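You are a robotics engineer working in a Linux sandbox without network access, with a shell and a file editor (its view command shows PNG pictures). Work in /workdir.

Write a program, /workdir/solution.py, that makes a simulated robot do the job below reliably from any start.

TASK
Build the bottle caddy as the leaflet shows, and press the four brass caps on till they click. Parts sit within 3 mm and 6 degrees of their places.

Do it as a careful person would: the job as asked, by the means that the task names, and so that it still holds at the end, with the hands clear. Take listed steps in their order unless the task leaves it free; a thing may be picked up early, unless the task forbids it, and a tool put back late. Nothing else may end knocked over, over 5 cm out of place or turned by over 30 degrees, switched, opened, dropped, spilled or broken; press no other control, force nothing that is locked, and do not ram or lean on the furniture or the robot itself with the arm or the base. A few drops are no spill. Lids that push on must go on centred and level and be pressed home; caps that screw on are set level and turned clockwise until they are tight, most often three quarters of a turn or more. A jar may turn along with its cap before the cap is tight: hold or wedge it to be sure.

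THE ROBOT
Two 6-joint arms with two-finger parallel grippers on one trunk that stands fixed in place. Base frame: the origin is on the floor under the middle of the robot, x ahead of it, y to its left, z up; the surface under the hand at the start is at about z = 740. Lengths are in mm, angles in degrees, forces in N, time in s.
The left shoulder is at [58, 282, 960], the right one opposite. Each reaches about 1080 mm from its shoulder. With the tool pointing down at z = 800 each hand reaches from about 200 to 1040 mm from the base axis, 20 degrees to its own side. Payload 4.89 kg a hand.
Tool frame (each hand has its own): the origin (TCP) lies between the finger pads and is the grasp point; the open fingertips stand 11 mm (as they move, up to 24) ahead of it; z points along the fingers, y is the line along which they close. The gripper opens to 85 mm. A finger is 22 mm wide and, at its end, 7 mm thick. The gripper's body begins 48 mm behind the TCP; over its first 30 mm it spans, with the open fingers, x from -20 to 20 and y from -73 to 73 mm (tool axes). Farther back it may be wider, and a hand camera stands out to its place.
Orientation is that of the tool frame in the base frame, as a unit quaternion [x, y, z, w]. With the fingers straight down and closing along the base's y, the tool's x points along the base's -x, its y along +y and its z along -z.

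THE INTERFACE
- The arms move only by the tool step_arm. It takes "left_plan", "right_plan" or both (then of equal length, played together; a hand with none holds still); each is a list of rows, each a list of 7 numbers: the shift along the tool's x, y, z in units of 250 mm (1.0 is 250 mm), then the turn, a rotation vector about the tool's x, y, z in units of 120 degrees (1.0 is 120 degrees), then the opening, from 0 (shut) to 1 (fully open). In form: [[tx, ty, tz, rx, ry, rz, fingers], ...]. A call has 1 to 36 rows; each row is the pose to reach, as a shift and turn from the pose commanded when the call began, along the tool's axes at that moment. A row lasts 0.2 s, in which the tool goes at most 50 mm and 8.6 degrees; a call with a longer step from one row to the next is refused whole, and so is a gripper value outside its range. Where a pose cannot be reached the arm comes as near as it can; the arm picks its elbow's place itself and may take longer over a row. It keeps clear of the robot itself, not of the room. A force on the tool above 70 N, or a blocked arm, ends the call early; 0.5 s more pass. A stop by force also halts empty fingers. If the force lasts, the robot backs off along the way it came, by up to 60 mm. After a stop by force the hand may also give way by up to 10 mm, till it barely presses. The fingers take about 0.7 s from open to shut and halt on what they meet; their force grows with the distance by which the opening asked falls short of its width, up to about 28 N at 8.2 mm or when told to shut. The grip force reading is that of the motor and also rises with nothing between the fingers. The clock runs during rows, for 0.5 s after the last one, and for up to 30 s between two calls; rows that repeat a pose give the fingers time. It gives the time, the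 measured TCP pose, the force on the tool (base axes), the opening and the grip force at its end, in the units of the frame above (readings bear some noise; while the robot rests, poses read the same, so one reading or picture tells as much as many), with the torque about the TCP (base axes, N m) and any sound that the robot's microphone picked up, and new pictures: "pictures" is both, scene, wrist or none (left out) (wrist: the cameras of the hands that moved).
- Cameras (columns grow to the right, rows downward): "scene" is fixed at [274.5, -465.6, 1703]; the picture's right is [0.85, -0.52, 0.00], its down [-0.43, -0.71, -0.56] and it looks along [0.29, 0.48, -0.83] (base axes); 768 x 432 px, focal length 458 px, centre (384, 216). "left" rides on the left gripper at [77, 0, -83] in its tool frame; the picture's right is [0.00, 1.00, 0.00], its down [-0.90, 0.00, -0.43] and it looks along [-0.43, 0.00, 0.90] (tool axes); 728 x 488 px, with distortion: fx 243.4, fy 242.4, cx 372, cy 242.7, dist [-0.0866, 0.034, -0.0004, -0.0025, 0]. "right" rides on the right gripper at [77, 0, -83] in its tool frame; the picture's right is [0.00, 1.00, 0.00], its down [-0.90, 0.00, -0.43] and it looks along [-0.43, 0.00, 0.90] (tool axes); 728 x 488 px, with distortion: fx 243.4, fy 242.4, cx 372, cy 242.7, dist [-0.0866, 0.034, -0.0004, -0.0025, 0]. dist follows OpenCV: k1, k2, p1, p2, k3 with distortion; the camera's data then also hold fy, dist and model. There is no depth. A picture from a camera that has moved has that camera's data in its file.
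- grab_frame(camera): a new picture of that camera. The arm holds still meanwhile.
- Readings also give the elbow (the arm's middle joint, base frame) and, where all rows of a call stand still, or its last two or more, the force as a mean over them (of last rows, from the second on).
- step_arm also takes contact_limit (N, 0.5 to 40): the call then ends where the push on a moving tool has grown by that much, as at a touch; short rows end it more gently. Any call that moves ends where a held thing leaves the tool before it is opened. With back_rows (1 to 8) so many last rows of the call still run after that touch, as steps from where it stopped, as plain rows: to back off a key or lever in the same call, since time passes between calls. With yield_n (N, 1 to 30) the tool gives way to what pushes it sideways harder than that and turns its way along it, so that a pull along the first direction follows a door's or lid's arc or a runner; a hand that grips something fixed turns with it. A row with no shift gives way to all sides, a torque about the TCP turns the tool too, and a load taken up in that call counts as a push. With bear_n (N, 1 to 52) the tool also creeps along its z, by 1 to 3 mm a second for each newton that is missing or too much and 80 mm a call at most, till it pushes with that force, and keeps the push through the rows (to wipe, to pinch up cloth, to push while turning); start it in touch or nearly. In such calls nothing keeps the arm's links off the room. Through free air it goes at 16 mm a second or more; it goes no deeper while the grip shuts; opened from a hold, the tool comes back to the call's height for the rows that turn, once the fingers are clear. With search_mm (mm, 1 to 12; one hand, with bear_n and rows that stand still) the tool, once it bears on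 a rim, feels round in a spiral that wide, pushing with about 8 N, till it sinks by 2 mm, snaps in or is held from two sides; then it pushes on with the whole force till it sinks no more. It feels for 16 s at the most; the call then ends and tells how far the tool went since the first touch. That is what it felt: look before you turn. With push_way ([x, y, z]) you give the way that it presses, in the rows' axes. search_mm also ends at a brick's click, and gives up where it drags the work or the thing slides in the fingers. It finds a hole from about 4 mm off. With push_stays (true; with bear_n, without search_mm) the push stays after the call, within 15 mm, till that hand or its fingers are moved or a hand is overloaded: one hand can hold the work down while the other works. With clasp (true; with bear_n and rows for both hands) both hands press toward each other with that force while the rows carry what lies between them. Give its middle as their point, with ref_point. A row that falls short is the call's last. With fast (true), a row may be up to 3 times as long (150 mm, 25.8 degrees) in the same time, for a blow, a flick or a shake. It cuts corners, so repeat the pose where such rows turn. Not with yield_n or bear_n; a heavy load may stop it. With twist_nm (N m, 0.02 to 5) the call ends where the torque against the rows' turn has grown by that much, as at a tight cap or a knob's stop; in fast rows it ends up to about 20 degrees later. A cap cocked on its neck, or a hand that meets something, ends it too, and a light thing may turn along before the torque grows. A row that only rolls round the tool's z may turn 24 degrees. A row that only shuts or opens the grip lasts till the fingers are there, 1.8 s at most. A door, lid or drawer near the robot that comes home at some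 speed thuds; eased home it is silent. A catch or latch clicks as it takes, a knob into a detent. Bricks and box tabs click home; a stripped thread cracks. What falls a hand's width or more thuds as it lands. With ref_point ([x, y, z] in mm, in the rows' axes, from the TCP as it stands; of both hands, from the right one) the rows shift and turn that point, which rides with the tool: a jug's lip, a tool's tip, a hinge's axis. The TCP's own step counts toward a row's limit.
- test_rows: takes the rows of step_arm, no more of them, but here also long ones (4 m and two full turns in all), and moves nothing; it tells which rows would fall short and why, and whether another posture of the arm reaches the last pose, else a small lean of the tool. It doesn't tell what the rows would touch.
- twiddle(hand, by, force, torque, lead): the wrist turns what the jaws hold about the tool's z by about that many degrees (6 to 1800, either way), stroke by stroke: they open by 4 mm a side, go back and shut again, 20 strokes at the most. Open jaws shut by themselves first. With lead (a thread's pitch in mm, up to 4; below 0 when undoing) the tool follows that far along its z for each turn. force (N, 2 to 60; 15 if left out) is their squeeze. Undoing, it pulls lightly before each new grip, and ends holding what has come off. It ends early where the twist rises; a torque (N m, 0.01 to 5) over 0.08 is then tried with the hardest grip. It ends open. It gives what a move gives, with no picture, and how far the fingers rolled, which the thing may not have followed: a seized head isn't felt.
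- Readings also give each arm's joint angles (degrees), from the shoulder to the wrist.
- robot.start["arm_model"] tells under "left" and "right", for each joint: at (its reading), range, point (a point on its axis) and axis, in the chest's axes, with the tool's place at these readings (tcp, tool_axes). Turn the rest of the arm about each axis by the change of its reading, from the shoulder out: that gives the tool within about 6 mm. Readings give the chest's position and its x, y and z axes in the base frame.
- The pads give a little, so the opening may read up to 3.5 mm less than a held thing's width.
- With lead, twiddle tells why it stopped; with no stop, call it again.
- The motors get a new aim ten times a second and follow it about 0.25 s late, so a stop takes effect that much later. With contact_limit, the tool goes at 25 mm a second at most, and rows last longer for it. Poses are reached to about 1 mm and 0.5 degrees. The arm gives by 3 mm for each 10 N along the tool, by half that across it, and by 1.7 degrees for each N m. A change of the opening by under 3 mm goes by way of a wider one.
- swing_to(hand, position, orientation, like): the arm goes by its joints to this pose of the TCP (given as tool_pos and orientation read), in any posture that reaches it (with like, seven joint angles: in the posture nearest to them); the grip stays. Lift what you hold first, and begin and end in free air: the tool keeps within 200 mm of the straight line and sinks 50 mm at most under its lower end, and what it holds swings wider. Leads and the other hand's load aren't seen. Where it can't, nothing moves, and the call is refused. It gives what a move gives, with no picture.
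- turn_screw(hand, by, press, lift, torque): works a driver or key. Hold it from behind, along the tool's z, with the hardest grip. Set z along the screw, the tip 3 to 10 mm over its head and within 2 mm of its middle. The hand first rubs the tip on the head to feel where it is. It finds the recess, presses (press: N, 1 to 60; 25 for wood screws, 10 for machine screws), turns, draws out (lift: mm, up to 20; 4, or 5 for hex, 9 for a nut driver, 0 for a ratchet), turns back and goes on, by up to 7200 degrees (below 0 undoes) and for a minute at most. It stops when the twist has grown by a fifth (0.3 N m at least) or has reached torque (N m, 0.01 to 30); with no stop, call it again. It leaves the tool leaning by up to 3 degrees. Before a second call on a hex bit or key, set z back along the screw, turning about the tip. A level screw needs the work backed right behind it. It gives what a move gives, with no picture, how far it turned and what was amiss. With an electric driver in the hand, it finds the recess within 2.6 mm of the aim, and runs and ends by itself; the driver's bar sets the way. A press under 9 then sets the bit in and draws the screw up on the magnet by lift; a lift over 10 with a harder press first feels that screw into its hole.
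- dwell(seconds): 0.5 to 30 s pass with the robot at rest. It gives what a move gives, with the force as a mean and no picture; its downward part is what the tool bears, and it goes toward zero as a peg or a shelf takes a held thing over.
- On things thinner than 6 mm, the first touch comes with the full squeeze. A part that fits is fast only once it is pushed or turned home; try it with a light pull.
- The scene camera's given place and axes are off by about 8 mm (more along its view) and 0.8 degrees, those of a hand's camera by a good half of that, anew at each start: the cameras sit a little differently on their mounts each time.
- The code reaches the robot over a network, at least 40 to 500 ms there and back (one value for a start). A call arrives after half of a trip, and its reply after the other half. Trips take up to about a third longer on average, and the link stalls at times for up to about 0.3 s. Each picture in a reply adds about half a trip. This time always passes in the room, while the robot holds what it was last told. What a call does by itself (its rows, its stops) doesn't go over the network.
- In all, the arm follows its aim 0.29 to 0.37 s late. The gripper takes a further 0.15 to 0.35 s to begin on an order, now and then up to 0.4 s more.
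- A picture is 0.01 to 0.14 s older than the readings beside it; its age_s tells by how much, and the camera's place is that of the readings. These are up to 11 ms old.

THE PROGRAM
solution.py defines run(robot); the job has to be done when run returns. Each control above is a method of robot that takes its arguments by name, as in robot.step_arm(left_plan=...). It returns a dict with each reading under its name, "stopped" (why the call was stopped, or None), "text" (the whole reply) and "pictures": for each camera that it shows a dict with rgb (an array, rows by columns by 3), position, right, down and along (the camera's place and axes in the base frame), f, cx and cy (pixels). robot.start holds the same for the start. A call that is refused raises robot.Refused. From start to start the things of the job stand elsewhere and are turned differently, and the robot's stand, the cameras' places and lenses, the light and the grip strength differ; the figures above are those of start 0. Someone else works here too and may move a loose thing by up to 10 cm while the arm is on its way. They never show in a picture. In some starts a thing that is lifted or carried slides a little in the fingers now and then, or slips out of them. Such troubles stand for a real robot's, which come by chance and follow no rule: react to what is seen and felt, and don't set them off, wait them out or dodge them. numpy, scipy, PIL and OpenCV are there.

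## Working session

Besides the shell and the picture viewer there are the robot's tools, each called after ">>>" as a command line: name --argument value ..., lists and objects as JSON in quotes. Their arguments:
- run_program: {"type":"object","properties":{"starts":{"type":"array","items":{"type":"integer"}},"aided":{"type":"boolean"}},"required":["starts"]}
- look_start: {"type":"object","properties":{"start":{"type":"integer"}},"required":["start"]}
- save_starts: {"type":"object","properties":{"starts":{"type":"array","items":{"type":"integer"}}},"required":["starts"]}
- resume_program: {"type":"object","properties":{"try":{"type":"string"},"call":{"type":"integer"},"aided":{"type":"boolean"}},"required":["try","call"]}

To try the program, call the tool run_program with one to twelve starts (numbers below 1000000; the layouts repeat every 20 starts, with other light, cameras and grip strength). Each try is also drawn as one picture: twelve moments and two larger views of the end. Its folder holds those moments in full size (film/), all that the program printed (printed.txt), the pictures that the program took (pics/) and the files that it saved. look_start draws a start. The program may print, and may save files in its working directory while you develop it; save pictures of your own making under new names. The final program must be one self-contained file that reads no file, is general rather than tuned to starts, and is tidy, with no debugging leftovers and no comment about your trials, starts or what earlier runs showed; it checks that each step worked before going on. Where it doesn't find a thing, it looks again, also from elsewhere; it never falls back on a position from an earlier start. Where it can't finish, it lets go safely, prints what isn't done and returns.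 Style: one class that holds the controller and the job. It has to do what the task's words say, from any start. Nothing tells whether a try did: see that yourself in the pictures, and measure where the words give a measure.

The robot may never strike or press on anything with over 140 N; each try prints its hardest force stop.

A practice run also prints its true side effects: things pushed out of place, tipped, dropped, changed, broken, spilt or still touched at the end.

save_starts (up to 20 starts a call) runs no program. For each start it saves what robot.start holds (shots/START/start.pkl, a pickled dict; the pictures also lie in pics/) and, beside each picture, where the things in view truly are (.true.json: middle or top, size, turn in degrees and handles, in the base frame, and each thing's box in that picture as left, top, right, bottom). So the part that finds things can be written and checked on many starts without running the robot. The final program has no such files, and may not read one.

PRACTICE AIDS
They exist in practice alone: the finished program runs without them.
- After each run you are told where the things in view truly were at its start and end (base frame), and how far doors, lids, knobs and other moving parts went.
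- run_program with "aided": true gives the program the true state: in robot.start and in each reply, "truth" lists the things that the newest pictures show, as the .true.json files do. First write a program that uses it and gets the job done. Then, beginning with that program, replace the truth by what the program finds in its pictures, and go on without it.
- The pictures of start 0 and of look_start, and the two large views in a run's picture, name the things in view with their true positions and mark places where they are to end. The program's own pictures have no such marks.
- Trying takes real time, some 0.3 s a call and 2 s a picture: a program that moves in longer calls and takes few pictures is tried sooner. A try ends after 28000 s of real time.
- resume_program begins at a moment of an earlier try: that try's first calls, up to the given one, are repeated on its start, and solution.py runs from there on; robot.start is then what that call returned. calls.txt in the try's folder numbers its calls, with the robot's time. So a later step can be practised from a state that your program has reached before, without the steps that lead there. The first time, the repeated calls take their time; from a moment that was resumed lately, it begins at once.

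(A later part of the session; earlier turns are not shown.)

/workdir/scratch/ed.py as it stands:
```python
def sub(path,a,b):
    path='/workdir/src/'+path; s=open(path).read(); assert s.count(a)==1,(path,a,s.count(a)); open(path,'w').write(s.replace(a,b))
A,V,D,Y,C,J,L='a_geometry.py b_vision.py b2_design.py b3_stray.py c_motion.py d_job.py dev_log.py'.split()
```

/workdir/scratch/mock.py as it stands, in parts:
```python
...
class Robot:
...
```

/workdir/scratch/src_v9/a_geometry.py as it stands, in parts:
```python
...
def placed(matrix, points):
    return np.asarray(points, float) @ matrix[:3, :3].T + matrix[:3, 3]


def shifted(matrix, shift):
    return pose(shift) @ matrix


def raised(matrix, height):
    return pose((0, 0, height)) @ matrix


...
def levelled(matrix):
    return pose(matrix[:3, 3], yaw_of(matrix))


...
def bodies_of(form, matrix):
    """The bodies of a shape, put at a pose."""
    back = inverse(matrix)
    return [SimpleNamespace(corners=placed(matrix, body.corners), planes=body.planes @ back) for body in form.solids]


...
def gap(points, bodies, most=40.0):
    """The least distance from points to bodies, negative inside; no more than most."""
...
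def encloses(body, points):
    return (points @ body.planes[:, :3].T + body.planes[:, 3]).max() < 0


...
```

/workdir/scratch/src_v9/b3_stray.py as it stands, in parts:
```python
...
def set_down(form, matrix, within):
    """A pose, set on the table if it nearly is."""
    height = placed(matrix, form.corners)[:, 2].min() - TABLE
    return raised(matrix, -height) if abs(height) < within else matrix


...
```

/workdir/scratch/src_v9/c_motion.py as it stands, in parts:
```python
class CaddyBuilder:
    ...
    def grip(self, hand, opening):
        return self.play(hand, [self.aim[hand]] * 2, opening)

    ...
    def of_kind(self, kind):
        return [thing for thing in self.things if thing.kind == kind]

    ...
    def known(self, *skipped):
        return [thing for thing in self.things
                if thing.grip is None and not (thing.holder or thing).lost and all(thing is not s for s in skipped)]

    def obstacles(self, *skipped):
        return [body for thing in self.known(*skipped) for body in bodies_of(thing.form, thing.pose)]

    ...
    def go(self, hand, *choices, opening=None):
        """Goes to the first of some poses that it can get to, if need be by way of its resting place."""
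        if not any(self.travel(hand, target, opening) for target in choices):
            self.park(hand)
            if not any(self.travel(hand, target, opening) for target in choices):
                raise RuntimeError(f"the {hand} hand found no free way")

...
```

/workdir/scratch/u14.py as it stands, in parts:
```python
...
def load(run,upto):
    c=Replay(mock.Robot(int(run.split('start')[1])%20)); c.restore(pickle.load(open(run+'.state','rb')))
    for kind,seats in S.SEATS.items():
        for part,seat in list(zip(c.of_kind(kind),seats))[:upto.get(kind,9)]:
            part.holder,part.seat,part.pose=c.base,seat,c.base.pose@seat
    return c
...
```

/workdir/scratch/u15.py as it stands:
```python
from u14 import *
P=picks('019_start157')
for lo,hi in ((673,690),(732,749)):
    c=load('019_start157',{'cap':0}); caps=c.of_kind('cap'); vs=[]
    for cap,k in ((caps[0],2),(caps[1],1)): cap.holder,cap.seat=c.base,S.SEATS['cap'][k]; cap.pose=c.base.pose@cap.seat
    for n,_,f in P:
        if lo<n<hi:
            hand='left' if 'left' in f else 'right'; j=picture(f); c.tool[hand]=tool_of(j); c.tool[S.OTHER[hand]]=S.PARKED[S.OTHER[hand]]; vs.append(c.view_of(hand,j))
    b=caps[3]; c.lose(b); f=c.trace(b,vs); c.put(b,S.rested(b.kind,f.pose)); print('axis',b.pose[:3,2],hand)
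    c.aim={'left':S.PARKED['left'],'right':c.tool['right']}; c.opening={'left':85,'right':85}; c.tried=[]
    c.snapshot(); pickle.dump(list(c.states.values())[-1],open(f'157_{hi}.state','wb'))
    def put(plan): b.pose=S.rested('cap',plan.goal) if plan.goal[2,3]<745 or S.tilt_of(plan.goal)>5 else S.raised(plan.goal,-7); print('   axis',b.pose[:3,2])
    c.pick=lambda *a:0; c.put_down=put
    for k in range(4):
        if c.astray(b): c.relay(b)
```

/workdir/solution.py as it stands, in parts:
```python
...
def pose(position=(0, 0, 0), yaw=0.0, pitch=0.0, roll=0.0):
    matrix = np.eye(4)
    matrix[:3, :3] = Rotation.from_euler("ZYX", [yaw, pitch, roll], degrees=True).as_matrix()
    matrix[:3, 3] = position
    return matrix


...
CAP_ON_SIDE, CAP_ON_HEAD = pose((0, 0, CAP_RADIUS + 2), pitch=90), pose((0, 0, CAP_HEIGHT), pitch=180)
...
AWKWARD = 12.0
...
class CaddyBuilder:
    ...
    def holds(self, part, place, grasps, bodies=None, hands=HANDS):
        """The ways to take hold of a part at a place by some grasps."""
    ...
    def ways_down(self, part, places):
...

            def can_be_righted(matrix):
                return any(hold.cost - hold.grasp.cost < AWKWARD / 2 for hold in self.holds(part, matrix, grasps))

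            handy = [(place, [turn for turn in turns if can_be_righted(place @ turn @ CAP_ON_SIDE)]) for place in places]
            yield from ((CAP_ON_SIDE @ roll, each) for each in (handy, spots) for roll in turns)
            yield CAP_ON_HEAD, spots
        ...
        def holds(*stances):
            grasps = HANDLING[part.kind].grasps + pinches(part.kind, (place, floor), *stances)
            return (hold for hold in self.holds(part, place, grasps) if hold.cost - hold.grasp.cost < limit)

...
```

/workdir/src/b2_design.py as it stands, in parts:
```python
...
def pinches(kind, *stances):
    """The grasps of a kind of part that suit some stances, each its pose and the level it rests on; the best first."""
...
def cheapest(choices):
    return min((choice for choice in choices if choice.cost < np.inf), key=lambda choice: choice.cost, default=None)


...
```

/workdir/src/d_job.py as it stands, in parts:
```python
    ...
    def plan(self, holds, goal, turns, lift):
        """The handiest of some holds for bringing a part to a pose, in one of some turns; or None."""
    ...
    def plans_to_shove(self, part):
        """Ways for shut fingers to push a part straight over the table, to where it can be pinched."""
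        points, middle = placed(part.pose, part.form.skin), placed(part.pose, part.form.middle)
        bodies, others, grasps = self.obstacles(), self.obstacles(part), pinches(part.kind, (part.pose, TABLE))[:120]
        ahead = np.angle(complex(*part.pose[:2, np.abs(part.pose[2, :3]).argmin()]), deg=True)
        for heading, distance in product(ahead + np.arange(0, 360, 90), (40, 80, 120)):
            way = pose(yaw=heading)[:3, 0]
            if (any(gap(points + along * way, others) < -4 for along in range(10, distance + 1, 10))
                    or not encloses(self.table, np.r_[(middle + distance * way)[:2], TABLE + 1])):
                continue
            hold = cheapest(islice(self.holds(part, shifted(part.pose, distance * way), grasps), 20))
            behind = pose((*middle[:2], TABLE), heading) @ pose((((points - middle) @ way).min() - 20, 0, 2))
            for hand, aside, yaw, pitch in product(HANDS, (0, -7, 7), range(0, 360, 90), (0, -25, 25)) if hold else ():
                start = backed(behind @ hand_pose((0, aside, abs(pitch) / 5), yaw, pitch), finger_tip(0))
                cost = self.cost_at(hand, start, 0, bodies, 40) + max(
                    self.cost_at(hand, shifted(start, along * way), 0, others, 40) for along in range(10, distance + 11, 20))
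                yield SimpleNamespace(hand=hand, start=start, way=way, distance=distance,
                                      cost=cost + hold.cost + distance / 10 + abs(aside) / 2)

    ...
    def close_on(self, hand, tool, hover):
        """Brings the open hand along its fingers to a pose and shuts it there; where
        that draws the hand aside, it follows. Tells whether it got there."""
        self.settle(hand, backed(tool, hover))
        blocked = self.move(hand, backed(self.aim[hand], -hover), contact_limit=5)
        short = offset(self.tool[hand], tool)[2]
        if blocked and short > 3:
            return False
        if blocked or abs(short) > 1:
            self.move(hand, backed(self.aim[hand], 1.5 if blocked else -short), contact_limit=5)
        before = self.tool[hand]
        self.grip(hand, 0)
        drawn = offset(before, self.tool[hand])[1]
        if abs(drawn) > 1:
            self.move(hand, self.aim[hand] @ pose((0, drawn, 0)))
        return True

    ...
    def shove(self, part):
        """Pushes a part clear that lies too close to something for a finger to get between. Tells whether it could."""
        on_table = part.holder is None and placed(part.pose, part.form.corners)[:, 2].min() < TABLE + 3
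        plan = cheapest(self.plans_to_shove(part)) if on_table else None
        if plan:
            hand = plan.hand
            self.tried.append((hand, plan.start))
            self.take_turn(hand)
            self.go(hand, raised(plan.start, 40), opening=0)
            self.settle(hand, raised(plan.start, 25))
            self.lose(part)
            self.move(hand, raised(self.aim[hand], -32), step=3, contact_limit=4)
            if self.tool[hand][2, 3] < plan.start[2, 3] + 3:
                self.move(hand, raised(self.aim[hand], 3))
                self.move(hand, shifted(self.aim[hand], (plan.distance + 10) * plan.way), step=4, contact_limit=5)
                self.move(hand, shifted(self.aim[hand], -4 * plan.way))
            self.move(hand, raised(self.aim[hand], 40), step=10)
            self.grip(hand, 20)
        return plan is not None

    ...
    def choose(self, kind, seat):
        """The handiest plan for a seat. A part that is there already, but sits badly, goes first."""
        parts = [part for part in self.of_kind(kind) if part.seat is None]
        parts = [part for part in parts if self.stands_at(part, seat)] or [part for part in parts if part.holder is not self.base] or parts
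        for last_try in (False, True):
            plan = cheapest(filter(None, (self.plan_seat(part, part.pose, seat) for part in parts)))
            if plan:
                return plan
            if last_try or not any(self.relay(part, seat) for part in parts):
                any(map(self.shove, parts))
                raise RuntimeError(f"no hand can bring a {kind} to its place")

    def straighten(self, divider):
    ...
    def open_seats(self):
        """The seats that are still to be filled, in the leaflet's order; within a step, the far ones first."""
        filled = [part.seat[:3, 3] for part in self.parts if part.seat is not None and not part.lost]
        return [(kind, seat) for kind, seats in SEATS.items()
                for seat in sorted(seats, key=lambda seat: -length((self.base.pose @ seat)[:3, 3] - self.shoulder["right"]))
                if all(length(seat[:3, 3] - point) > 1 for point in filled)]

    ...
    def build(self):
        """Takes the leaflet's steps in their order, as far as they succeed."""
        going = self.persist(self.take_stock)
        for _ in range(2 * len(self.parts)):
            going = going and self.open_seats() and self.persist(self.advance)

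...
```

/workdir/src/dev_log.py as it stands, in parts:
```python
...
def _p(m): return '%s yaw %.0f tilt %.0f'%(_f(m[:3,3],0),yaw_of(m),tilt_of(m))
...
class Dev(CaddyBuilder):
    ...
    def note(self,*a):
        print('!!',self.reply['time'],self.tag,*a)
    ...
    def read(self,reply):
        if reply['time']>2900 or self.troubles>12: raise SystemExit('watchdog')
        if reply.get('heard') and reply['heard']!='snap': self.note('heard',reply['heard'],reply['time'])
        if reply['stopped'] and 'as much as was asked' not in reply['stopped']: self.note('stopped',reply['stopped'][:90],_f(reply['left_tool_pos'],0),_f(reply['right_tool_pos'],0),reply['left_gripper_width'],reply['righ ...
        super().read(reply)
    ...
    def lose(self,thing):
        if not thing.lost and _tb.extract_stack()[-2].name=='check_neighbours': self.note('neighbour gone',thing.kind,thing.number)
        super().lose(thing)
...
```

```bash
cd /workdir/scratch && export OMP_NUM_THREADS=1 && python - <<'E'
from ed import *
sub(J,'''            def can_be_righted(matrix):
                return any(hold.cost - hold.grasp.cost < AWKWARD / 2 for hold in self.holds(part, matrix, grasps))

            handy = [(place, [turn for turn in turns if can_be_righted(place @ turn @ CAP_ON_SIDE)]) for place in places]
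''','''            def can_be_righted(place):
                return all(any(hold.cost - hold.grasp.cost < AWKWARD / 2
                               for hold in self.holds(part, place @ pose(yaw=yaw) @ CAP_ON_SIDE, grasps)) for yaw in (-20, 20))

            handy = [(place, [turn for turn in turns if can_be_righted(place @ turn)]) for place in places[:12]]
''')
E
cd .. && sh build.sh dev_log.py && cd scratch && python u15.py 2>&1 | grep -v "^  view"
python - <<'E'
import pickle,base64,zlib
open('/workdir/solution.py','a').write('\nSTATE=%r\nSTOP_AT="short rail"\n'%base64.b64encode(zlib.compress(pickle.load(open('154b.state','rb')))))
E
```

```text
!! 0.0  trace cap 22 views 0+8 [547 -186 758] yaw 158 tilt 165 sup 0.82 n 379 9s 
axis [ 0.  0. -1.] right
!! 0.0  relay cap early limit inf 20s right [4 -16 -15] z[-0.1 0.5 0.9] t20 o34 c47.8 to [410 -75 752] yaw 180 tilt 90 c49.9
   axis [ 0.5  -0.87  0.  ]
!! 0.0  relay cap early limit inf 3s left [8 -14 20] z[-0.4 0.6 -0.7] t20 o34 c29.6 to [435 -25 747] yaw -120 tilt 0 c31.4
   axis [0. 0. 1.]
!! 0.0  trace cap 22 views 0+8 [437 -24 749] yaw -32 tilt 88 sup 0.86 n 248 9s 
axis [ 0.83 -0.56  0.  ] right
!! 0.0  relay cap early limit inf 18s left [-17 0 1] z[1.0 0.0 0.3] t20 o34 c21.1 to [410 -75 752] yaw -60 tilt 90 c22.2
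   axis [ 0.5  -0.87 -0.  ]
!! 0.0  relay cap early limit inf 3s left [-16 0 20] z[0.7 0.0 -0.7] t20 o34 c29.6 to [435 -25 747] yaw 0 tilt 0 c31.4
   axis [0. 0. 1.]
```

>>> resume_program --try "019_start154" --call 537

```text
start 154: the program ran to its end; ended at 1519 s after 153 calls; force stops 0; side effects: none; picture: runs/020_start154/film.png
truly, at the start (base frame, mm): caddy base middle [560.0, 53.0, 750.0], turned 176.0 degrees; corner post middle [470.0, -200.0, 811.0], turned 90.0 degrees; corner post middle [530.0, -200.0, 811.0], turned 90.0 degrees; corner post middle [590.0, -200.0, 811.0], turned 90.0 degrees; corner post middle [650.0, -200.0, 811.0], turned 90.0 degrees; slotted divider middle [560.0, 195.0, 789.0], turned 0.0 degrees; short side middle [560.0, 269.0, 794.0], turned 0.0 degrees; long side middle [560.0, 343.0, 794.0], turned 0.0 degrees; slotted divider middle [560.0, 232.0, 789.0], turned 0.0 degrees; short side middle [560.0, 306.0, 794.0], turned 0.0 degrees; long side middle [560.0, 380.0, 794.0], turned 0.0 degrees; handle board middle [560.0, 417.0, 850.0], turned 0.0 degrees; long rail middle [588.0, -381.0, 748.0], turned -1.0 degrees; short rail middle [405.0, -399.0, 748.0], turned 82.0 degrees; long rail middle [713.0, -468.0, 748.0], turned -14.0 degrees; short rail middle [601.0, -317.0, 748.0], turned -14.0 degrees
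truly, at the end (base frame, mm): caddy base middle [560.0, 52.0, 750.0], turned 176.0 degrees; corner post middle [437.0, -20.0, 811.0], turned -4.0 degrees; corner post middle [449.0, 140.0, 811.0], turned -95.0 degrees; corner post middle [682.0, 123.0, 811.0], turned 176.0 degrees; corner post middle [671.0, -37.0, 811.0], turned 87.0 degrees; slotted divider middle [598.0, 49.0, 792.0], turned -94.0 degrees; short side middle [676.0, 43.0, 804.0], turned -94.0 degrees; long side middle [565.0, 132.0, 804.0], turned -4.0 degrees; slotted divider middle [522.0, 55.0, 792.0], turned -94.0 degrees; short side middle [442.0, 59.0, 804.0], turned -94.0 degrees; long side middle [553.0, -29.0, 804.0], turned -4.0 degrees; handle board middle [560.0, 52.0, 860.0], turned -4.0 degrees; long rail middle [554.0, -29.0, 858.0], turned 176.0 degrees; short rail middle [405.0, -399.0, 748.0], turned 82.0 degrees; long rail middle [566.0, 132.0, 858.0], turned -4.0 degrees; short rail middle [602.0, -314.0, 748.0], turned -14.0 degrees
0.3 0.1 -0.1]   
    r 1507.5 8 [537.0 -28.7 896.8] yaw -4.1 d [1.1 0.3 1.0] F [-0.1 -0.5 -1.7] w 23.9 rel [-0.4 -1.4 21.6 0.3 0.1 -0.0]   4
    r 1508.7 2 [537.3 -29.6 897.0] yaw -4.2 d [1.4 0.2 1.2] F [-0.2 -0.4 -1.2] w 23.9 rel [-0.0 -2.3 21.8 0.3 0.1 -0.1]   
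    r 1511.0 8 [538.0 -29.2 878.5] yaw -4.2 d [2.1 0.6 1.6] F [-0.2 0.3 -0.4] w 23.9 rel [0.7 -1.8 3.3 0.3 0.1 -0.1]   4
    r 1512.8 9 [537.9 -28.8 875.0] yaw -4.1 d [2.0 1.0 7.4] F [0.3 -0.2 -0.1] w 23.9 rel [0.6 -1.4 -0.1 0.3 -0.1 -0.0] CONTACT  4
  INSERTED 12
    r 1515.2 6 [537.7 -30.0 875.0] yaw -4.6 d [-0.2 -1.2 0.0] F [0.1 0.2 -0.1] w 27.9    
    r 1516.7 2 [537.7 -30.0 875.1] yaw -4.6 d [-0.2 -1.2 0.1] F [-0.0 0.1 0.4] w 38.2    
    r 1518.5 5 [538.4 -29.8 944.1] yaw -4.6 d [0.5 -0.6 -0.9] F [0.0 -0.6 0.0] w 38.2    
  view 46 left
  measure base 1 d [0.2 0.3 -0.0 -0.0 -0.0 -0.0] n 1351 sup 0.78  
  measure long rail 16 d [-0.0 -0.2 0.4 -0.1 0.1 -0.0] n 94 sup 0.66  vs seat [0.1 -0.4 0.4 -0.1 0.1 0.0]
!! WATCHDOG
============================================================================================================================================================================================================================================================================================================================================================================================================================================================================================================================================================================================================================================================================================================================================================================================================================================================================================================================================================================================================================================================================================================================================================================================================================================================================================================================================================================================================================================================================================================================================================
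```

```bash
cd /workdir && cp -r src scratch/src_v10 && grep '!!\|Trouble\|^== ' runs/020_start154/printed.txt | cut -c1-190; sed -n 1,14p runs/020_start154/printed.txt | cut -c1-130; sh build.sh dev_log.py; cd scratch; python - <<'E'
import pickle,base64,zlib
open('/workdir/solution.py','a').write('\nSTATE=%r\n'%base64.b64encode(zlib.compress(pickle.load(open('157_690.state','rb')))))
E
sed -n 687,691p ../runs/019_start157/calls.txt
```

```text
!! 1074.3  relay long rail early limit inf 5s NO PLAN
!! 1116.9  SHOVE long rail True 42s
!! 1158.8  trace long rail 16 views 0+8 [546 -331 751] yaw 164 tilt 89 sup 0.96 n 712 25s 
!! 1225.4  trace long rail 16 views 8+8 [546 -331 751] yaw 164 tilt 91 sup 0.96 n 1039 29s 
!! 1225.4  relay long rail early limit inf 7s right [-15 0 26] z[0.0 0.0 -1.0] t24 o38 c1.3 to [660 -400 740] yaw 0 tilt 0 c37.6 GIVER left [74 16 8] z[-0.3 -1.0 0.0] t16 o30 c17.0
!! 1376.6  trace long rail 16 views 24+8 [660 -401 740] yaw -180 tilt 3 sup 0.91 n 1272 32s 
!! 1450.0  trace long rail 16 views 32+8 [660 -401 739] yaw 0 tilt 2 sup 0.91 n 1453 23s 
== INSTALL long rail [0 -80 90] t 1450.0
!! WATCHDOG
!! 1074.3  relay long rail early limit inf 5s NO PLAN
    r 1099.9 12 [736.8 -383.7 809.2] yaw -16.3 d [0.3 1.8 0.5] F [0.2 -0.1 0.7] w 85.3    
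    r 1102.1 2 [736.8 -383.9 809.3] yaw -16.3 d [0.3 1.6 0.6] F [-0.1 0.0 -0.1] w 0.0    
    r 1103.2 2 [735.7 -383.3 794.7] yaw -16.3 d [-0.8 2.2 1.0] F [0.3 -0.1 0.3] w 0.0    
    r 1104.4 2 [737.2 -385.9 795.1] yaw -16.3 d [0.1 1.2 2.1] F [0.4 -0.1 0.5] w 0.0    
    r 1107.5 12 [736.8 -386.8 766.4] yaw -16.3 d [-0.3 0.3 5.4] F [-0.3 0.1 0.9] w 0.0  CONTACT  4
    r 1108.7 2 [737.6 -386.2 769.3] yaw -16.3 d [0.8 0.6 -0.1] F [-0.1 0.4 -0.3] w 0.0    
    r 1112.2 14 [689.1 -372.6 770.6] yaw -16.3 d [0.4 0.5 1.2] F [-0.2 0.2 -0.3] w 0.0    5
    r 1113.3 2 [693.0 -373.9 770.4] yaw -16.3 d [0.4 0.3 1.0] F [-0.1 -0.4 -0.3] w 0.0    
    r 1115.3 6 [692.1 -374.7 809.6] yaw -16.3 d [-0.5 -0.5 0.2] F [0.1 -0.1 0.1] w 0.0    
    r 1116.9 2 [691.7 -373.8 809.5] yaw -16.3 d [-0.9 0.4 0.1] F [0.1 -0.1 0.2] w 19.9    
!! 1116.9  SHOVE long rail True 42s
    r 1119.9 11 [420.7 -519.1 1050.4] yaw 0.2 d [0.7 0.9 0.4] F [-0.4 -0.4 0.8] w 19.9    
    l 1125.0 21 [604.8 -242.6 998.6] yaw -144.9 d [-0.5 -0.5 -2.4] F [0.1 0.0 -0.6] w 85.0    
687 1469.2 s grab_frame
688 1474.2 s step_arm
689 1474.5 s grab_frame
690 1491.7 s step_arm
691 1493.3 s step_arm
```

>>> resume_program --try "019_start157" --call 689

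```text
start 157: the program ran to its end; ended at 2082 s after 233 calls; force stops 0; side effects: none; picture: runs/021_start157/film.png
truly, at the start (base frame, mm): caddy base middle [618.0, 58.0, 750.0], turned 8.0 degrees; corner post middle [470.0, -150.0, 811.0], turned 90.0 degrees; corner post middle [530.0, -150.0, 811.0], turned 90.0 degrees; corner post middle [590.0, -150.0, 811.0], turned 90.0 degrees; corner post middle [650.0, -150.0, 811.0], turned 90.0 degrees; slotted divider middle [560.0, 245.0, 789.0], turned 0.0 degrees; short side middle [560.0, 319.0, 794.0], turned 0.0 degrees; long side middle [560.0, 393.0, 794.0], turned 0.0 degrees; slotted divider middle [560.0, 282.0, 789.0], turned 0.0 degrees; short side middle [560.0, 356.0, 794.0], turned 0.0 degrees; long side middle [560.0, 430.0, 794.0], turned 0.0 degrees; handle board middle [560.0, 467.0, 850.0], turned 0.0 degrees; long rail middle [581.0, -477.0, 748.0], turned -152.0 degrees; short rail middle [762.0, -267.0, 748.0], turned -151.0 degrees; long rail middle [622.0, -370.0, 748.0], turned -1.0 degrees; short rail middle [505.0, -257.0, 748.0], turned 2.0 degrees
truly, at the end (base frame, mm): caddy base middle [618.0, 58.0, 750.0], turned 8.0 degrees; corner post middle [513.0, -37.0, 812.0], turned 8.0 degrees; corner post middle [745.0, -6.0, 811.0], turned 98.0 degrees; corner post middle [722.0, 153.0, 811.0], turned -172.0 degrees; corner post middle [490.0, 121.0, 811.0], turned -82.0 degrees; slotted divider middle [655.0, 63.0, 792.0], turned -82.0 degrees; short side middle [734.0, 74.0, 804.0], turned -82.0 degrees; long side middle [606.0, 137.0, 804.0], turned 8.0 degrees; slotted divider middle [580.0, 52.0, 792.0], turned -82.0 degrees; short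 side middle [501.0, 43.0, 804.0], turned -82.0 degrees; long side middle [629.0, -22.0, 804.0], turned 8.0 degrees; handle board middle [617.0, 58.0, 860.0], turned 8.0 degrees; long rail middle [629.0, -22.0, 858.0], turned -172.0 degrees; short rail middle [502.0, 42.0, 858.0], turned -82.0 degrees; long rail middle [606.0, 137.0, 858.0], turned 8.0 degrees; short rail middle [734.0, 73.0, 858.0], turned 98.0 degrees
2.4 d [0.3 0.3 0.2] F [0.0 0.3 -0.6] w 19.7 rel [0.0 -0.1 12.7 -0.1 -0.0 -0.1]   
    l 2063.8 8 [514.2 -38.0 896.8] yaw -22.4 d [0.1 0.2 0.6] F [-0.4 0.7 0.0] w 19.7 rel [-0.2 -0.1 5.5 0.1 0.0 -0.1]   4
    l 2065.1 2 [514.3 -38.8 893.9] yaw -22.4 d [0.2 -0.6 0.2] F [-0.4 0.6 -0.9] w 19.7 rel [-0.2 -1.0 2.6 -0.1 -0.0 -0.1]   4
    l 2066.9 9 [514.1 -38.3 892.3] yaw -22.4 d [-0.0 -0.1 7.2] F [-0.2 -1.0 -1.4] w 19.7 rel [-0.4 -0.5 1.0 -0.0 0.1 -0.1] CONTACT {'heard': 'snap'} 4
  INSERTED 10
    l 2069.4 6 [514.9 -37.8 893.2] yaw -22.4 d [0.8 0.5 0.9] F [-0.1 -0.2 -0.3] w 23.6    
    l 2071.1 2 [514.9 -37.9 893.2] yaw -22.4 d [0.8 0.4 0.9] F [-0.1 -0.0 -0.1] w 33.6    
    l 2073.0 5 [512.8 -38.1 961.8] yaw -22.4 d [-1.1 0.0 -0.5] F [0.1 0.5 0.0] w 33.6    
    l 2077.1 16 [420.8 518.9 1048.7] yaw 0.0 d [0.8 -1.1 -1.3] F [-0.3 -0.2 -0.2] w 33.6    
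    r 2082.3 21 [417.5 -518.6 1051.1] yaw -0.6 d [-2.5 1.4 1.1] F [-0.3 -0.1 1.3] w 85.1    
The caddy is built and all four caps clicked.
============================================================================================================================================================================================================================================================================================================================================================================================================================================================================================================================================================================================================================================================================================================================================================================================================================================================================================================================================================================================================================================================================================================================================================================================================================================================================================================================================================================================================================================================================================================================================================
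```

```bash
cd /workdir/scratch && export OMP_NUM_THREADS=1 && grep '!!\|Trouble\|^== ' ../runs/021_start157/printed.txt | cut -c1-150; python - <<'E'
from ed import *
sub(J,'''                any(map(self.shove, parts))
                raise RuntimeError(f"no hand can bring a {kind} to its place")
''','''                shoved = any(map(self.shove, parts))
                raise RuntimeError(f"a {kind} had to be pushed clear" if shoved else f"no hand can bring a {kind} to its place")
''')
sub(J,'''            self.go(hand, raised(plan.start, 40), opening=0)
''','''            self.grip(hand, 0)
            self.go(hand, raised(plan.start, 40))
''')
E
cd .. && sh build.sh dev_log.py && cd scratch && cat > mock2.py <<'E'
# a part slips and comes to lie against a neighbour
from mock import *
import traceback
class N(M):
    done=False
    def install(s,kind,seat):
        if kind==KIND and not s.done:
            s.done=True; part=next(p for p in s.of_kind(kind) if p.seat is None); s.lose(part); rnd=np.random.default_rng(SEED)
            walls=[t for t in s.known() if t.holder is None and t.kind in('stand','rack','base','long rail','short rail')]
            while True:
                w=walls[rnd.integers(len(walls))]
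                lie={'post':S.pose(pitch=90),'divider':S.pose(roll=90),'cap':S.pose(yaw=rnd.uniform(0,360),pitch=rnd.choice([90,180]))}.get(kind,S.pose(roll=rnd.choice([0,90,180,270])))
                side=rnd.choice([-1,1]); T=S.levelled(w.pose)@S.pose((rnd.uniform(-50,50),side*250,0),rnd.uniform(-2,2))@lie@S.pose(-part.form.middle); T=S.set_down(part.form,T,999)
                way=-side*S.levelled(w.pose)[:3,1]; bodies=S.bodies_of(w.form,w.pose)
                for k in range(260):
                    if S.gap(S.placed(T,part.form.skin),bodies)<1: break
                    T=S.shifted(T,way)
                c=S.placed(T,part.form.middle)
                if k<259 and S.gap(S.placed(T,part.form.skin),s.obstacles())>-0.5 and S.encloses(s.table,np.r_[c[:2],741]): break
            part.pose=T; s.note('DROP at',w.kind,S._p(T)); raise RuntimeError('dropped')
        if s.done and kind!=KIND: raise SystemExit
        super().install(kind,seat)
    def plans_to_shove(s,part):
        L=list(super().plans_to_shove(part)); s.last=S.cheapest(L); return L
    def shove(s,part):
        r=super().shove(part)
        if r: part.pose=S.shifted(part.pose,s.last.distance*s.last.way)
        return r
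    def put_down(s,plan):
        super().put_down(plan); p=plan.hold.part
        if p.kind=='cap': p.pose=S.set_down(p.form,p.pose,9)
import mock
for n in map(int,sys.argv[1:]):
    SEED=mock.SEED=n; KIND=['long rail','short rail','post','cap','divider','long rail','short rail'][n%7]
    r=Robot(n%20);c=N(r);t=time.time();out=io.StringIO(); end='OK'
    try:
        with contextlib.redirect_stdout(out): c.build()
        end='OK' if not c.open_seats() else 'FAIL'
    except SystemExit: end='OK' if c.troubles<=12 else 'WATCHDOG'
    except Exception: end=traceback.format_exc()
    L=[l for l in out.getvalue().split('\n') if l.startswith('!!')]; L=L[[i for i,l in enumerate(L) if 'DROP' in l][0]:]
    tags=''.join('S' if 'SHOVE' in l and 'True' in l else 's' if 'SHOVE' in l else 'n' if 'NO PLAN' in l else 'H' if 'GIVER' in l else 'R' if 'relay' in l else 'T' if 'TROUBLE' in l else '' for l in L)
    print(n,KIND,end,'%.0fs'%(time.time()-t),L[0].split('DROP')[1],tags,[l.split('TROUBLE')[1] for l in L if 'TROUBLE' in l][1:2],flush=True)
E
(timeout 550 python mock2.py 0 1 2 3 4 5 6 7 8 9 10 11 12 13 2>&1 | grep -vi 'warn\|nanmed' > m1.txt & timeout 550 python mock2.py 14 15 16 17 18 19 20 21 22 23 24 25 26 27 2>&1 | grep -vi 'warn\|nanmed' > m2.txt; wait); cat m1.txt m2.txt | cut -c1-170
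```

```text
!! 1475.8  relay cap early limit inf 21s right [4 -16 -15] z[-0.1 0.5 0.9] t20 o34 c47.8 to [410 -75 752] yaw 180 tilt 90 c49.9
!! 1521.6  no watcher
!! 1581.6  trace cap 22 views 4+8 [408 -87 747] yaw 33 tilt 78 sup 0.76 n 241 9s 
!! 1632.2  trace cap 22 views 12+8 [412 -78 755] yaw -67 tilt 118 sup 0.81 n 351 7s 
!! 1632.2  relay cap early limit inf 22s left [-16 0 -2] z[0.9 0.0 0.5] t20 o34 c20.9 to [410 -75 752] yaw -60 tilt 90 c22.2
!! 1749.8  trace cap 22 views 24+8 [412 -74 751] yaw -61 tilt 88 sup 0.79 n 254 10s 
!! 1800.4  trace cap 22 views 32+8 [412 -75 751] yaw -59 tilt 88 sup 0.82 n 307 7s 
!! 1800.4  relay cap early limit inf 3s left [-16 0 20] z[0.7 0.0 -0.7] t20 o34 c29.7 to [435 -25 747] yaw 0 tilt 0 c31.4
!! 1906.0  trace cap 22 views 46+8 [436 -26 742] yaw 0 tilt 3 sup 0.88 n 291 9s 
!! 1956.7  trace cap 22 views 54+8 [436 -25 741] yaw -1 tilt 3 sup 0.91 n 311 11s 
== INSTALL cap [-117 80 106] t 1956.7
== INSTALL cap [-117 -80 106] t 2021.7
0 long rail OK 28s  at short rail [670 -241 752] yaw -2 tilt 90 TH []
1 short rail OK 56s  at rack [674 351 740] yaw 89 tilt 0 TnnnSTR [' a short rail had to be pushed clear']
2 post FAIL 81s  at short rail [406 -137 752] yaw 1 tilt 90 TnsTnsTnsTnsTnsT [' no hand can pick up the fallen post']
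3 cap FAIL 371s  at stand [567 -180 750] yaw 84 tilt 90 TnsTnsTnsTnsTnsT [' no hand can pick up the fallen cap']
14 long rail OK 83s  at base [516 -54 740] yaw 177 tilt 0 TnnnSTR [' a long rail had to be pushed clear']
15 short rail OK 40s  at short rail [479 -295 740] yaw 0 tilt 0 TnR []
16 post OK 28s  at long rail [551 -401 752] yaw -4 tilt 90 TnSR []
17 cap OK 112s  at stand [547 -122 758] yaw 0 tilt 180 TRRR []
18 divider OK 28s  at stand [476 -170 743] yaw 1 tilt 90 TnSH []
19 long rail OK 55s  at base [638 143 752] yaw -4 tilt 90 TnSH []
20 short rail OK 52s  at short rail [720 -258 752] yaw -3 tilt 90 TnSH []
21 long rail OK 46s  at rack [543 265 752] yaw 91 tilt 90 TnSH []
22 short rail OK 55s  at short rail [614 -253 752] yaw -7 tilt 90 TnSH []
23 post FAIL 35s  at base [591 150 752] yaw -135 tilt 90 TnsTnsTnsTnsTnsT [' no hand can pick up the fallen post']
```

```bash
cd /workdir/scratch && export OMP_NUM_THREADS=1 && python - <<'E'
from ed import *
sub(J,'''(40, 80, 120)):''','''range(40, 161, 40)):''')
E
cd .. && sh build.sh dev_log.py && cd scratch && (timeout 420 python mock2.py 4 5 6 7 8 3 2>&1 | grep --line-buffered -vi 'warn\|nanmed' > m1.txt & timeout 420 python mock2.py 23 9 10 11 12 13 2>&1 | grep --line-buffered -vi 'warn\|nanmed' > m2.txt; wait); cat m1.txt m2.txt | cut -c1-150
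```

```text
4 divider FAIL 23s  at rack [511 443 743] yaw 90 tilt 90 TnsTnsTnsTnsTnsT [' no hand can pick up the fallen divider']
5 long rail OK 27s  at short rail [415 -455 752] yaw 25 tilt 90 TH []
6 short rail OK 60s  at rack [580 294 752] yaw 92 tilt 90 TnSH []
7 long rail OK 26s  at short rail [744 -346 756] yaw 0 tilt 180 TH []
8 short rail OK 67s  at stand [689 -183 740] yaw 1 tilt 0 TnnnSTR [' a short rail had to be pushed clear']
23 post FAIL 59s  at base [591 150 752] yaw -135 tilt 90 TnsTnsTnsTnsTnsT [' no hand can pick up the fallen post']
9 post FAIL 114s  at stand [543 -170 752] yaw 1 tilt 90 TnsTnsTnsTnsTnsT [' no hand can pick up the fallen post']
10 cap OK 57s  at stand [525 -72 758] yaw 0 tilt 180 TRR []
11 divider OK 34s  at stand [642 -105 743] yaw 0 tilt 90 TnSH []
12 long rail OK 33s  at long rail [569 -302 740] yaw -4 tilt 0 TnR []
13 short rail OK 71s  at short rail [546 -382 740] yaw 16 tilt 0 TnnSTR [' a short rail had to be pushed clear']
```

```bash
cd /workdir/scratch && export OMP_NUM_THREADS=1 && cat > mock3.py <<'E'
import re
src=open('mock2.py').read().replace('''        L=list(super().plans_to_shove(part)); s.last=S.cheapest(L); return L''','''        points,middle=S.placed(part.pose,part.form.skin),S.placed(part.pose,part.form.middle); others=s.obstacles(part); G=S.pinches(part.kind,(part.pose,740))
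        L=list(super().plans_to_shove(part))
        ahead=np.angle(complex(*part.pose[:2,np.abs(part.pose[2,:3]).argmin()]),deg=True)
        print(part.kind,middle,len(G),file=sys.stderr)
        for h in ahead+np.arange(0,360,90):
            way=S.pose(yaw=h)[:3,0]; row=[]
            for d in (40,80,120,160):
                g=min(S.gap(points+a*way,others) for a in range(10,d+1,10))
                row.append('g%.0f t%d h%d p%d'%(g,S.encloses(s.table,np.r_[(middle+d*way)[:2],741]),any(s.holds(part,S.shifted(part.pose,d*way),G[:120])),sum(p.cost<1e9 for p in L if p.distance==d and p.way@way>.9)))
            x=middle+(((points-middle)@way).min()-20)*way
            print('  ',round(h),row,'start gap %.0f'%S.gap(np.array([[*x[:2],745]]),others),file=sys.stderr)
        raise SystemExit''')
exec(src)
E
(timeout 200 python mock3.py 9 4 > m1.txt 2>&1 & timeout 200 python mock3.py 23 3 > m2.txt 2>&1; wait); cat m1.txt m2.txt | grep -vi 'warn\|nanmed\| OK ' | cut -c1-150
```

```text
post [ 587.75 -169.    752.  ] 112
   91 ['g-10 t1 h0 p0', 'g-10 t1 h0 p0', 'g-10 t1 h0 p0', 'g-10 t1 h0 p0'] start gap -5
   181 ['g-0 t1 h0 p0', 'g-1 t1 h0 p0', 'g-1 t1 h0 p0', 'g-1 t1 h1 p0'] start gap 15
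   271 ['g-10 t1 h0 p0', 'g-10 t1 h0 p0', 'g-10 t1 h0 p0', 'g-10 t1 h0 p0'] start gap -3
   361 ['g0 t1 h0 p0', 'g-8 t1 h0 p0', 'g-8 t1 h0 p0', 'g-8 t1 h1 p0'] start gap 12
divider [549.   443.16 743.  ] 84
   90 ['g0 t1 h0 p0', 'g0 t0 h1 p0', 'g0 t0 h1 p0', 'g0 t0 h1 p0'] start gap 19
   180 ['g-6 t1 h0 p0', 'g-6 t1 h0 p0', 'g-6 t1 h0 p0', 'g-6 t1 h0 p0'] start gap 38
   270 ['g0 t1 h0 p0', 'g0 t1 h0 p0', 'g-6 t1 h0 p0', 'g-6 t1 h0 p0'] start gap 18
   360 ['g4 t1 h0 p0', 'g4 t0 h1 p0', 'g4 t0 h1 p0', 'g4 t0 h1 p0'] start gap -5
post [559.38 117.96 752.  ] 112
   -45 ['g-10 t1 h0 p0', 'g-10 t1 h0 p0', 'g-10 t1 h0 p0', 'g-10 t1 h0 p0'] start gap 34
   45 ['g-4 t1 h0 p0', 'g-4 t1 h1 p0', 'g-4 t1 h1 p0', 'g-4 t1 h1 p0'] start gap 12
   135 ['g-15 t1 h1 p0', 'g-15 t1 h1 p0', 'g-15 t1 h1 p0', 'g-15 t0 h1 p0'] start gap -5
   225 ['g0 t1 h0 p0', 'g0 t1 h0 p0', 'g-0 t1 h0 p0', 'g-0 t1 h1 p0'] start gap 5
cap [ 568.22 -169.    750.  ] 264
   174 ['g2 t1 h0 p0', 'g2 t1 h1 p0', 'g2 t1 h1 p0', 'g2 t1 h1 p0'] start gap 10
   264 ['g-10 t1 h0 p0', 'g-10 t1 h1 p0', 'g-10 t1 h1 p0', 'g-10 t1 h1 p0'] start gap -0
   354 ['g-4 t1 h0 p0', 'g-8 t1 h0 p0', 'g-9 t1 h1 p0', 'g-9 t1 h1 p0'] start gap 16
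   444 ['g-10 t1 h0 p0', 'g-10 t1 h0 p0', 'g-10 t1 h0 p0', 'g-10 t1 h0 p0'] start gap -5
```

```bash
cd /workdir && ls && cat build.sh && wc -l src/* && cat scratch/mockall.sh
```

```text
build.sh
pics
runs
scratch
shots
solution.py
src
start0
cd /workdir/src; cat a_geometry.py b_vision.py b2_design.py b3_stray.py c_motion.py d_job.py "$@" > ../solution.py; cd ..; python3 -c "import solution"
   352 src/a_geometry.py
   138 src/b2_design.py
   213 src/b3_stray.py
   284 src/b_vision.py
   289 src/c_motion.py
   848 src/d_job.py
    53 src/dev_drop.py
   156 src/dev_log.py
     6 src/z_run.py
  2339 total
cd /workdir/scratch
(python3 mock.py 0 1 2 3 4 5 6 7 8 9 2>&1 | grep -v -i 'warn\|nanmedian' > m1.txt &  python3 mock.py 10 11 12 13 14 15 16 17 18 19 2>&1 | grep -v -i 'warn\|nanmedian' > m2.txt; wait); cat m1.txt m2.txt | cut -c1-${1:-330}
```

```bash
cd /workdir && export OMP_NUM_THREADS=1 && sh build.sh dev_log.py && (timeout 560 sh scratch/mockall.sh 100)
```

```text
0 28s cpu sim 831 161 The cadd 0 ['long side relay long side limit inf 8s left [-101 0 82] z[0.5 0.0
1 34s cpu sim 859 165 The cadd 0 ['cal relay cap early limit inf 4s right [0 0 26] z[0.0 0.0 -1.0] t
2 27s cpu sim 840 160 The cadd 6 ['long side relay long side limit inf 8s left [-101 0 82] z[0.5 0.0
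3 32s cpu sim 827 161 The cadd 1 ['long side relay long side limit inf 7s left [-101 0 82] z[0.5 0.0
4 33s cpu sim 845 160 The cadd 6 ['long side relay long side limit inf 9s left [-102 0 81] z[0.7 0.0
5 34s cpu sim 820 161 The cadd 1 ['long side relay long side limit inf 10s left [-108 0 94] z[0.5 0.
6 41s cpu sim 906 168 The cadd 3 ['cal relay cap early limit inf 4s right [0 0 26] z[0.0 0.0 -1.0] t
7 33s cpu sim 862 165 The cadd 1 ['cal relay cap early limit inf 2s right [0 0 26] z[0.0 0.0 -1.0] t
8 29s cpu sim 825 160 The cadd 4 ['long side relay long side limit inf 8s left [-101 0 82] z[0.5 0.0
9 126s cpu sim 872 165 The cadd 1 ['cal relay short rail early limit 13 9s NO PLAN', 'cal relay cap 
10 39s cpu sim 851 164 The cadd 6 ['cal relay cap early limit inf 4s left [0 0 26] z[0.0 0.0 -1.0] t
11 27s cpu sim 821 161 The cadd 1 ['long side relay long side limit inf 7s left [-102 0 81] z[0.7 0.
12 32s cpu sim 846 159 The cadd 9 ['long side relay long side limit inf 8s left [-101 0 82] z[0.5 0.
13 34s cpu sim 862 164 The cadd 6 ['cal relay short rail early limit inf 2s left [32 -0 26] z[0.0 0.
14 41s cpu sim 903 169 The cadd 0 ['cal relay cap early limit inf 4s right [0 0 26] z[0.0 0.0 -1.0] 
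15 30s cpu sim 829 160 The cadd 6 ['long side relay long side limit inf 7s left [-102 0 81] z[0.7 0.
16 37s cpu sim 877 165 The cadd 1 ['cal relay cap early limit inf 2s right [0 0 26] z[0.0 0.0 -1.0] 
17 39s cpu sim 865 165 The cadd 1 ['cal relay cap early limit inf 5s right [0 0 27] z[-0.3 0.0 -1.0]
18 37s cpu sim 830 161 The cadd 0 ['long side relay long side limit inf 9s left [-102 0 81] z[0.7 0.
19 34s cpu sim 860 165 The cadd 0 ['cal relay cap early limit inf 5s left [0 0 26] z[0.0 0.0 -1.0] t
```

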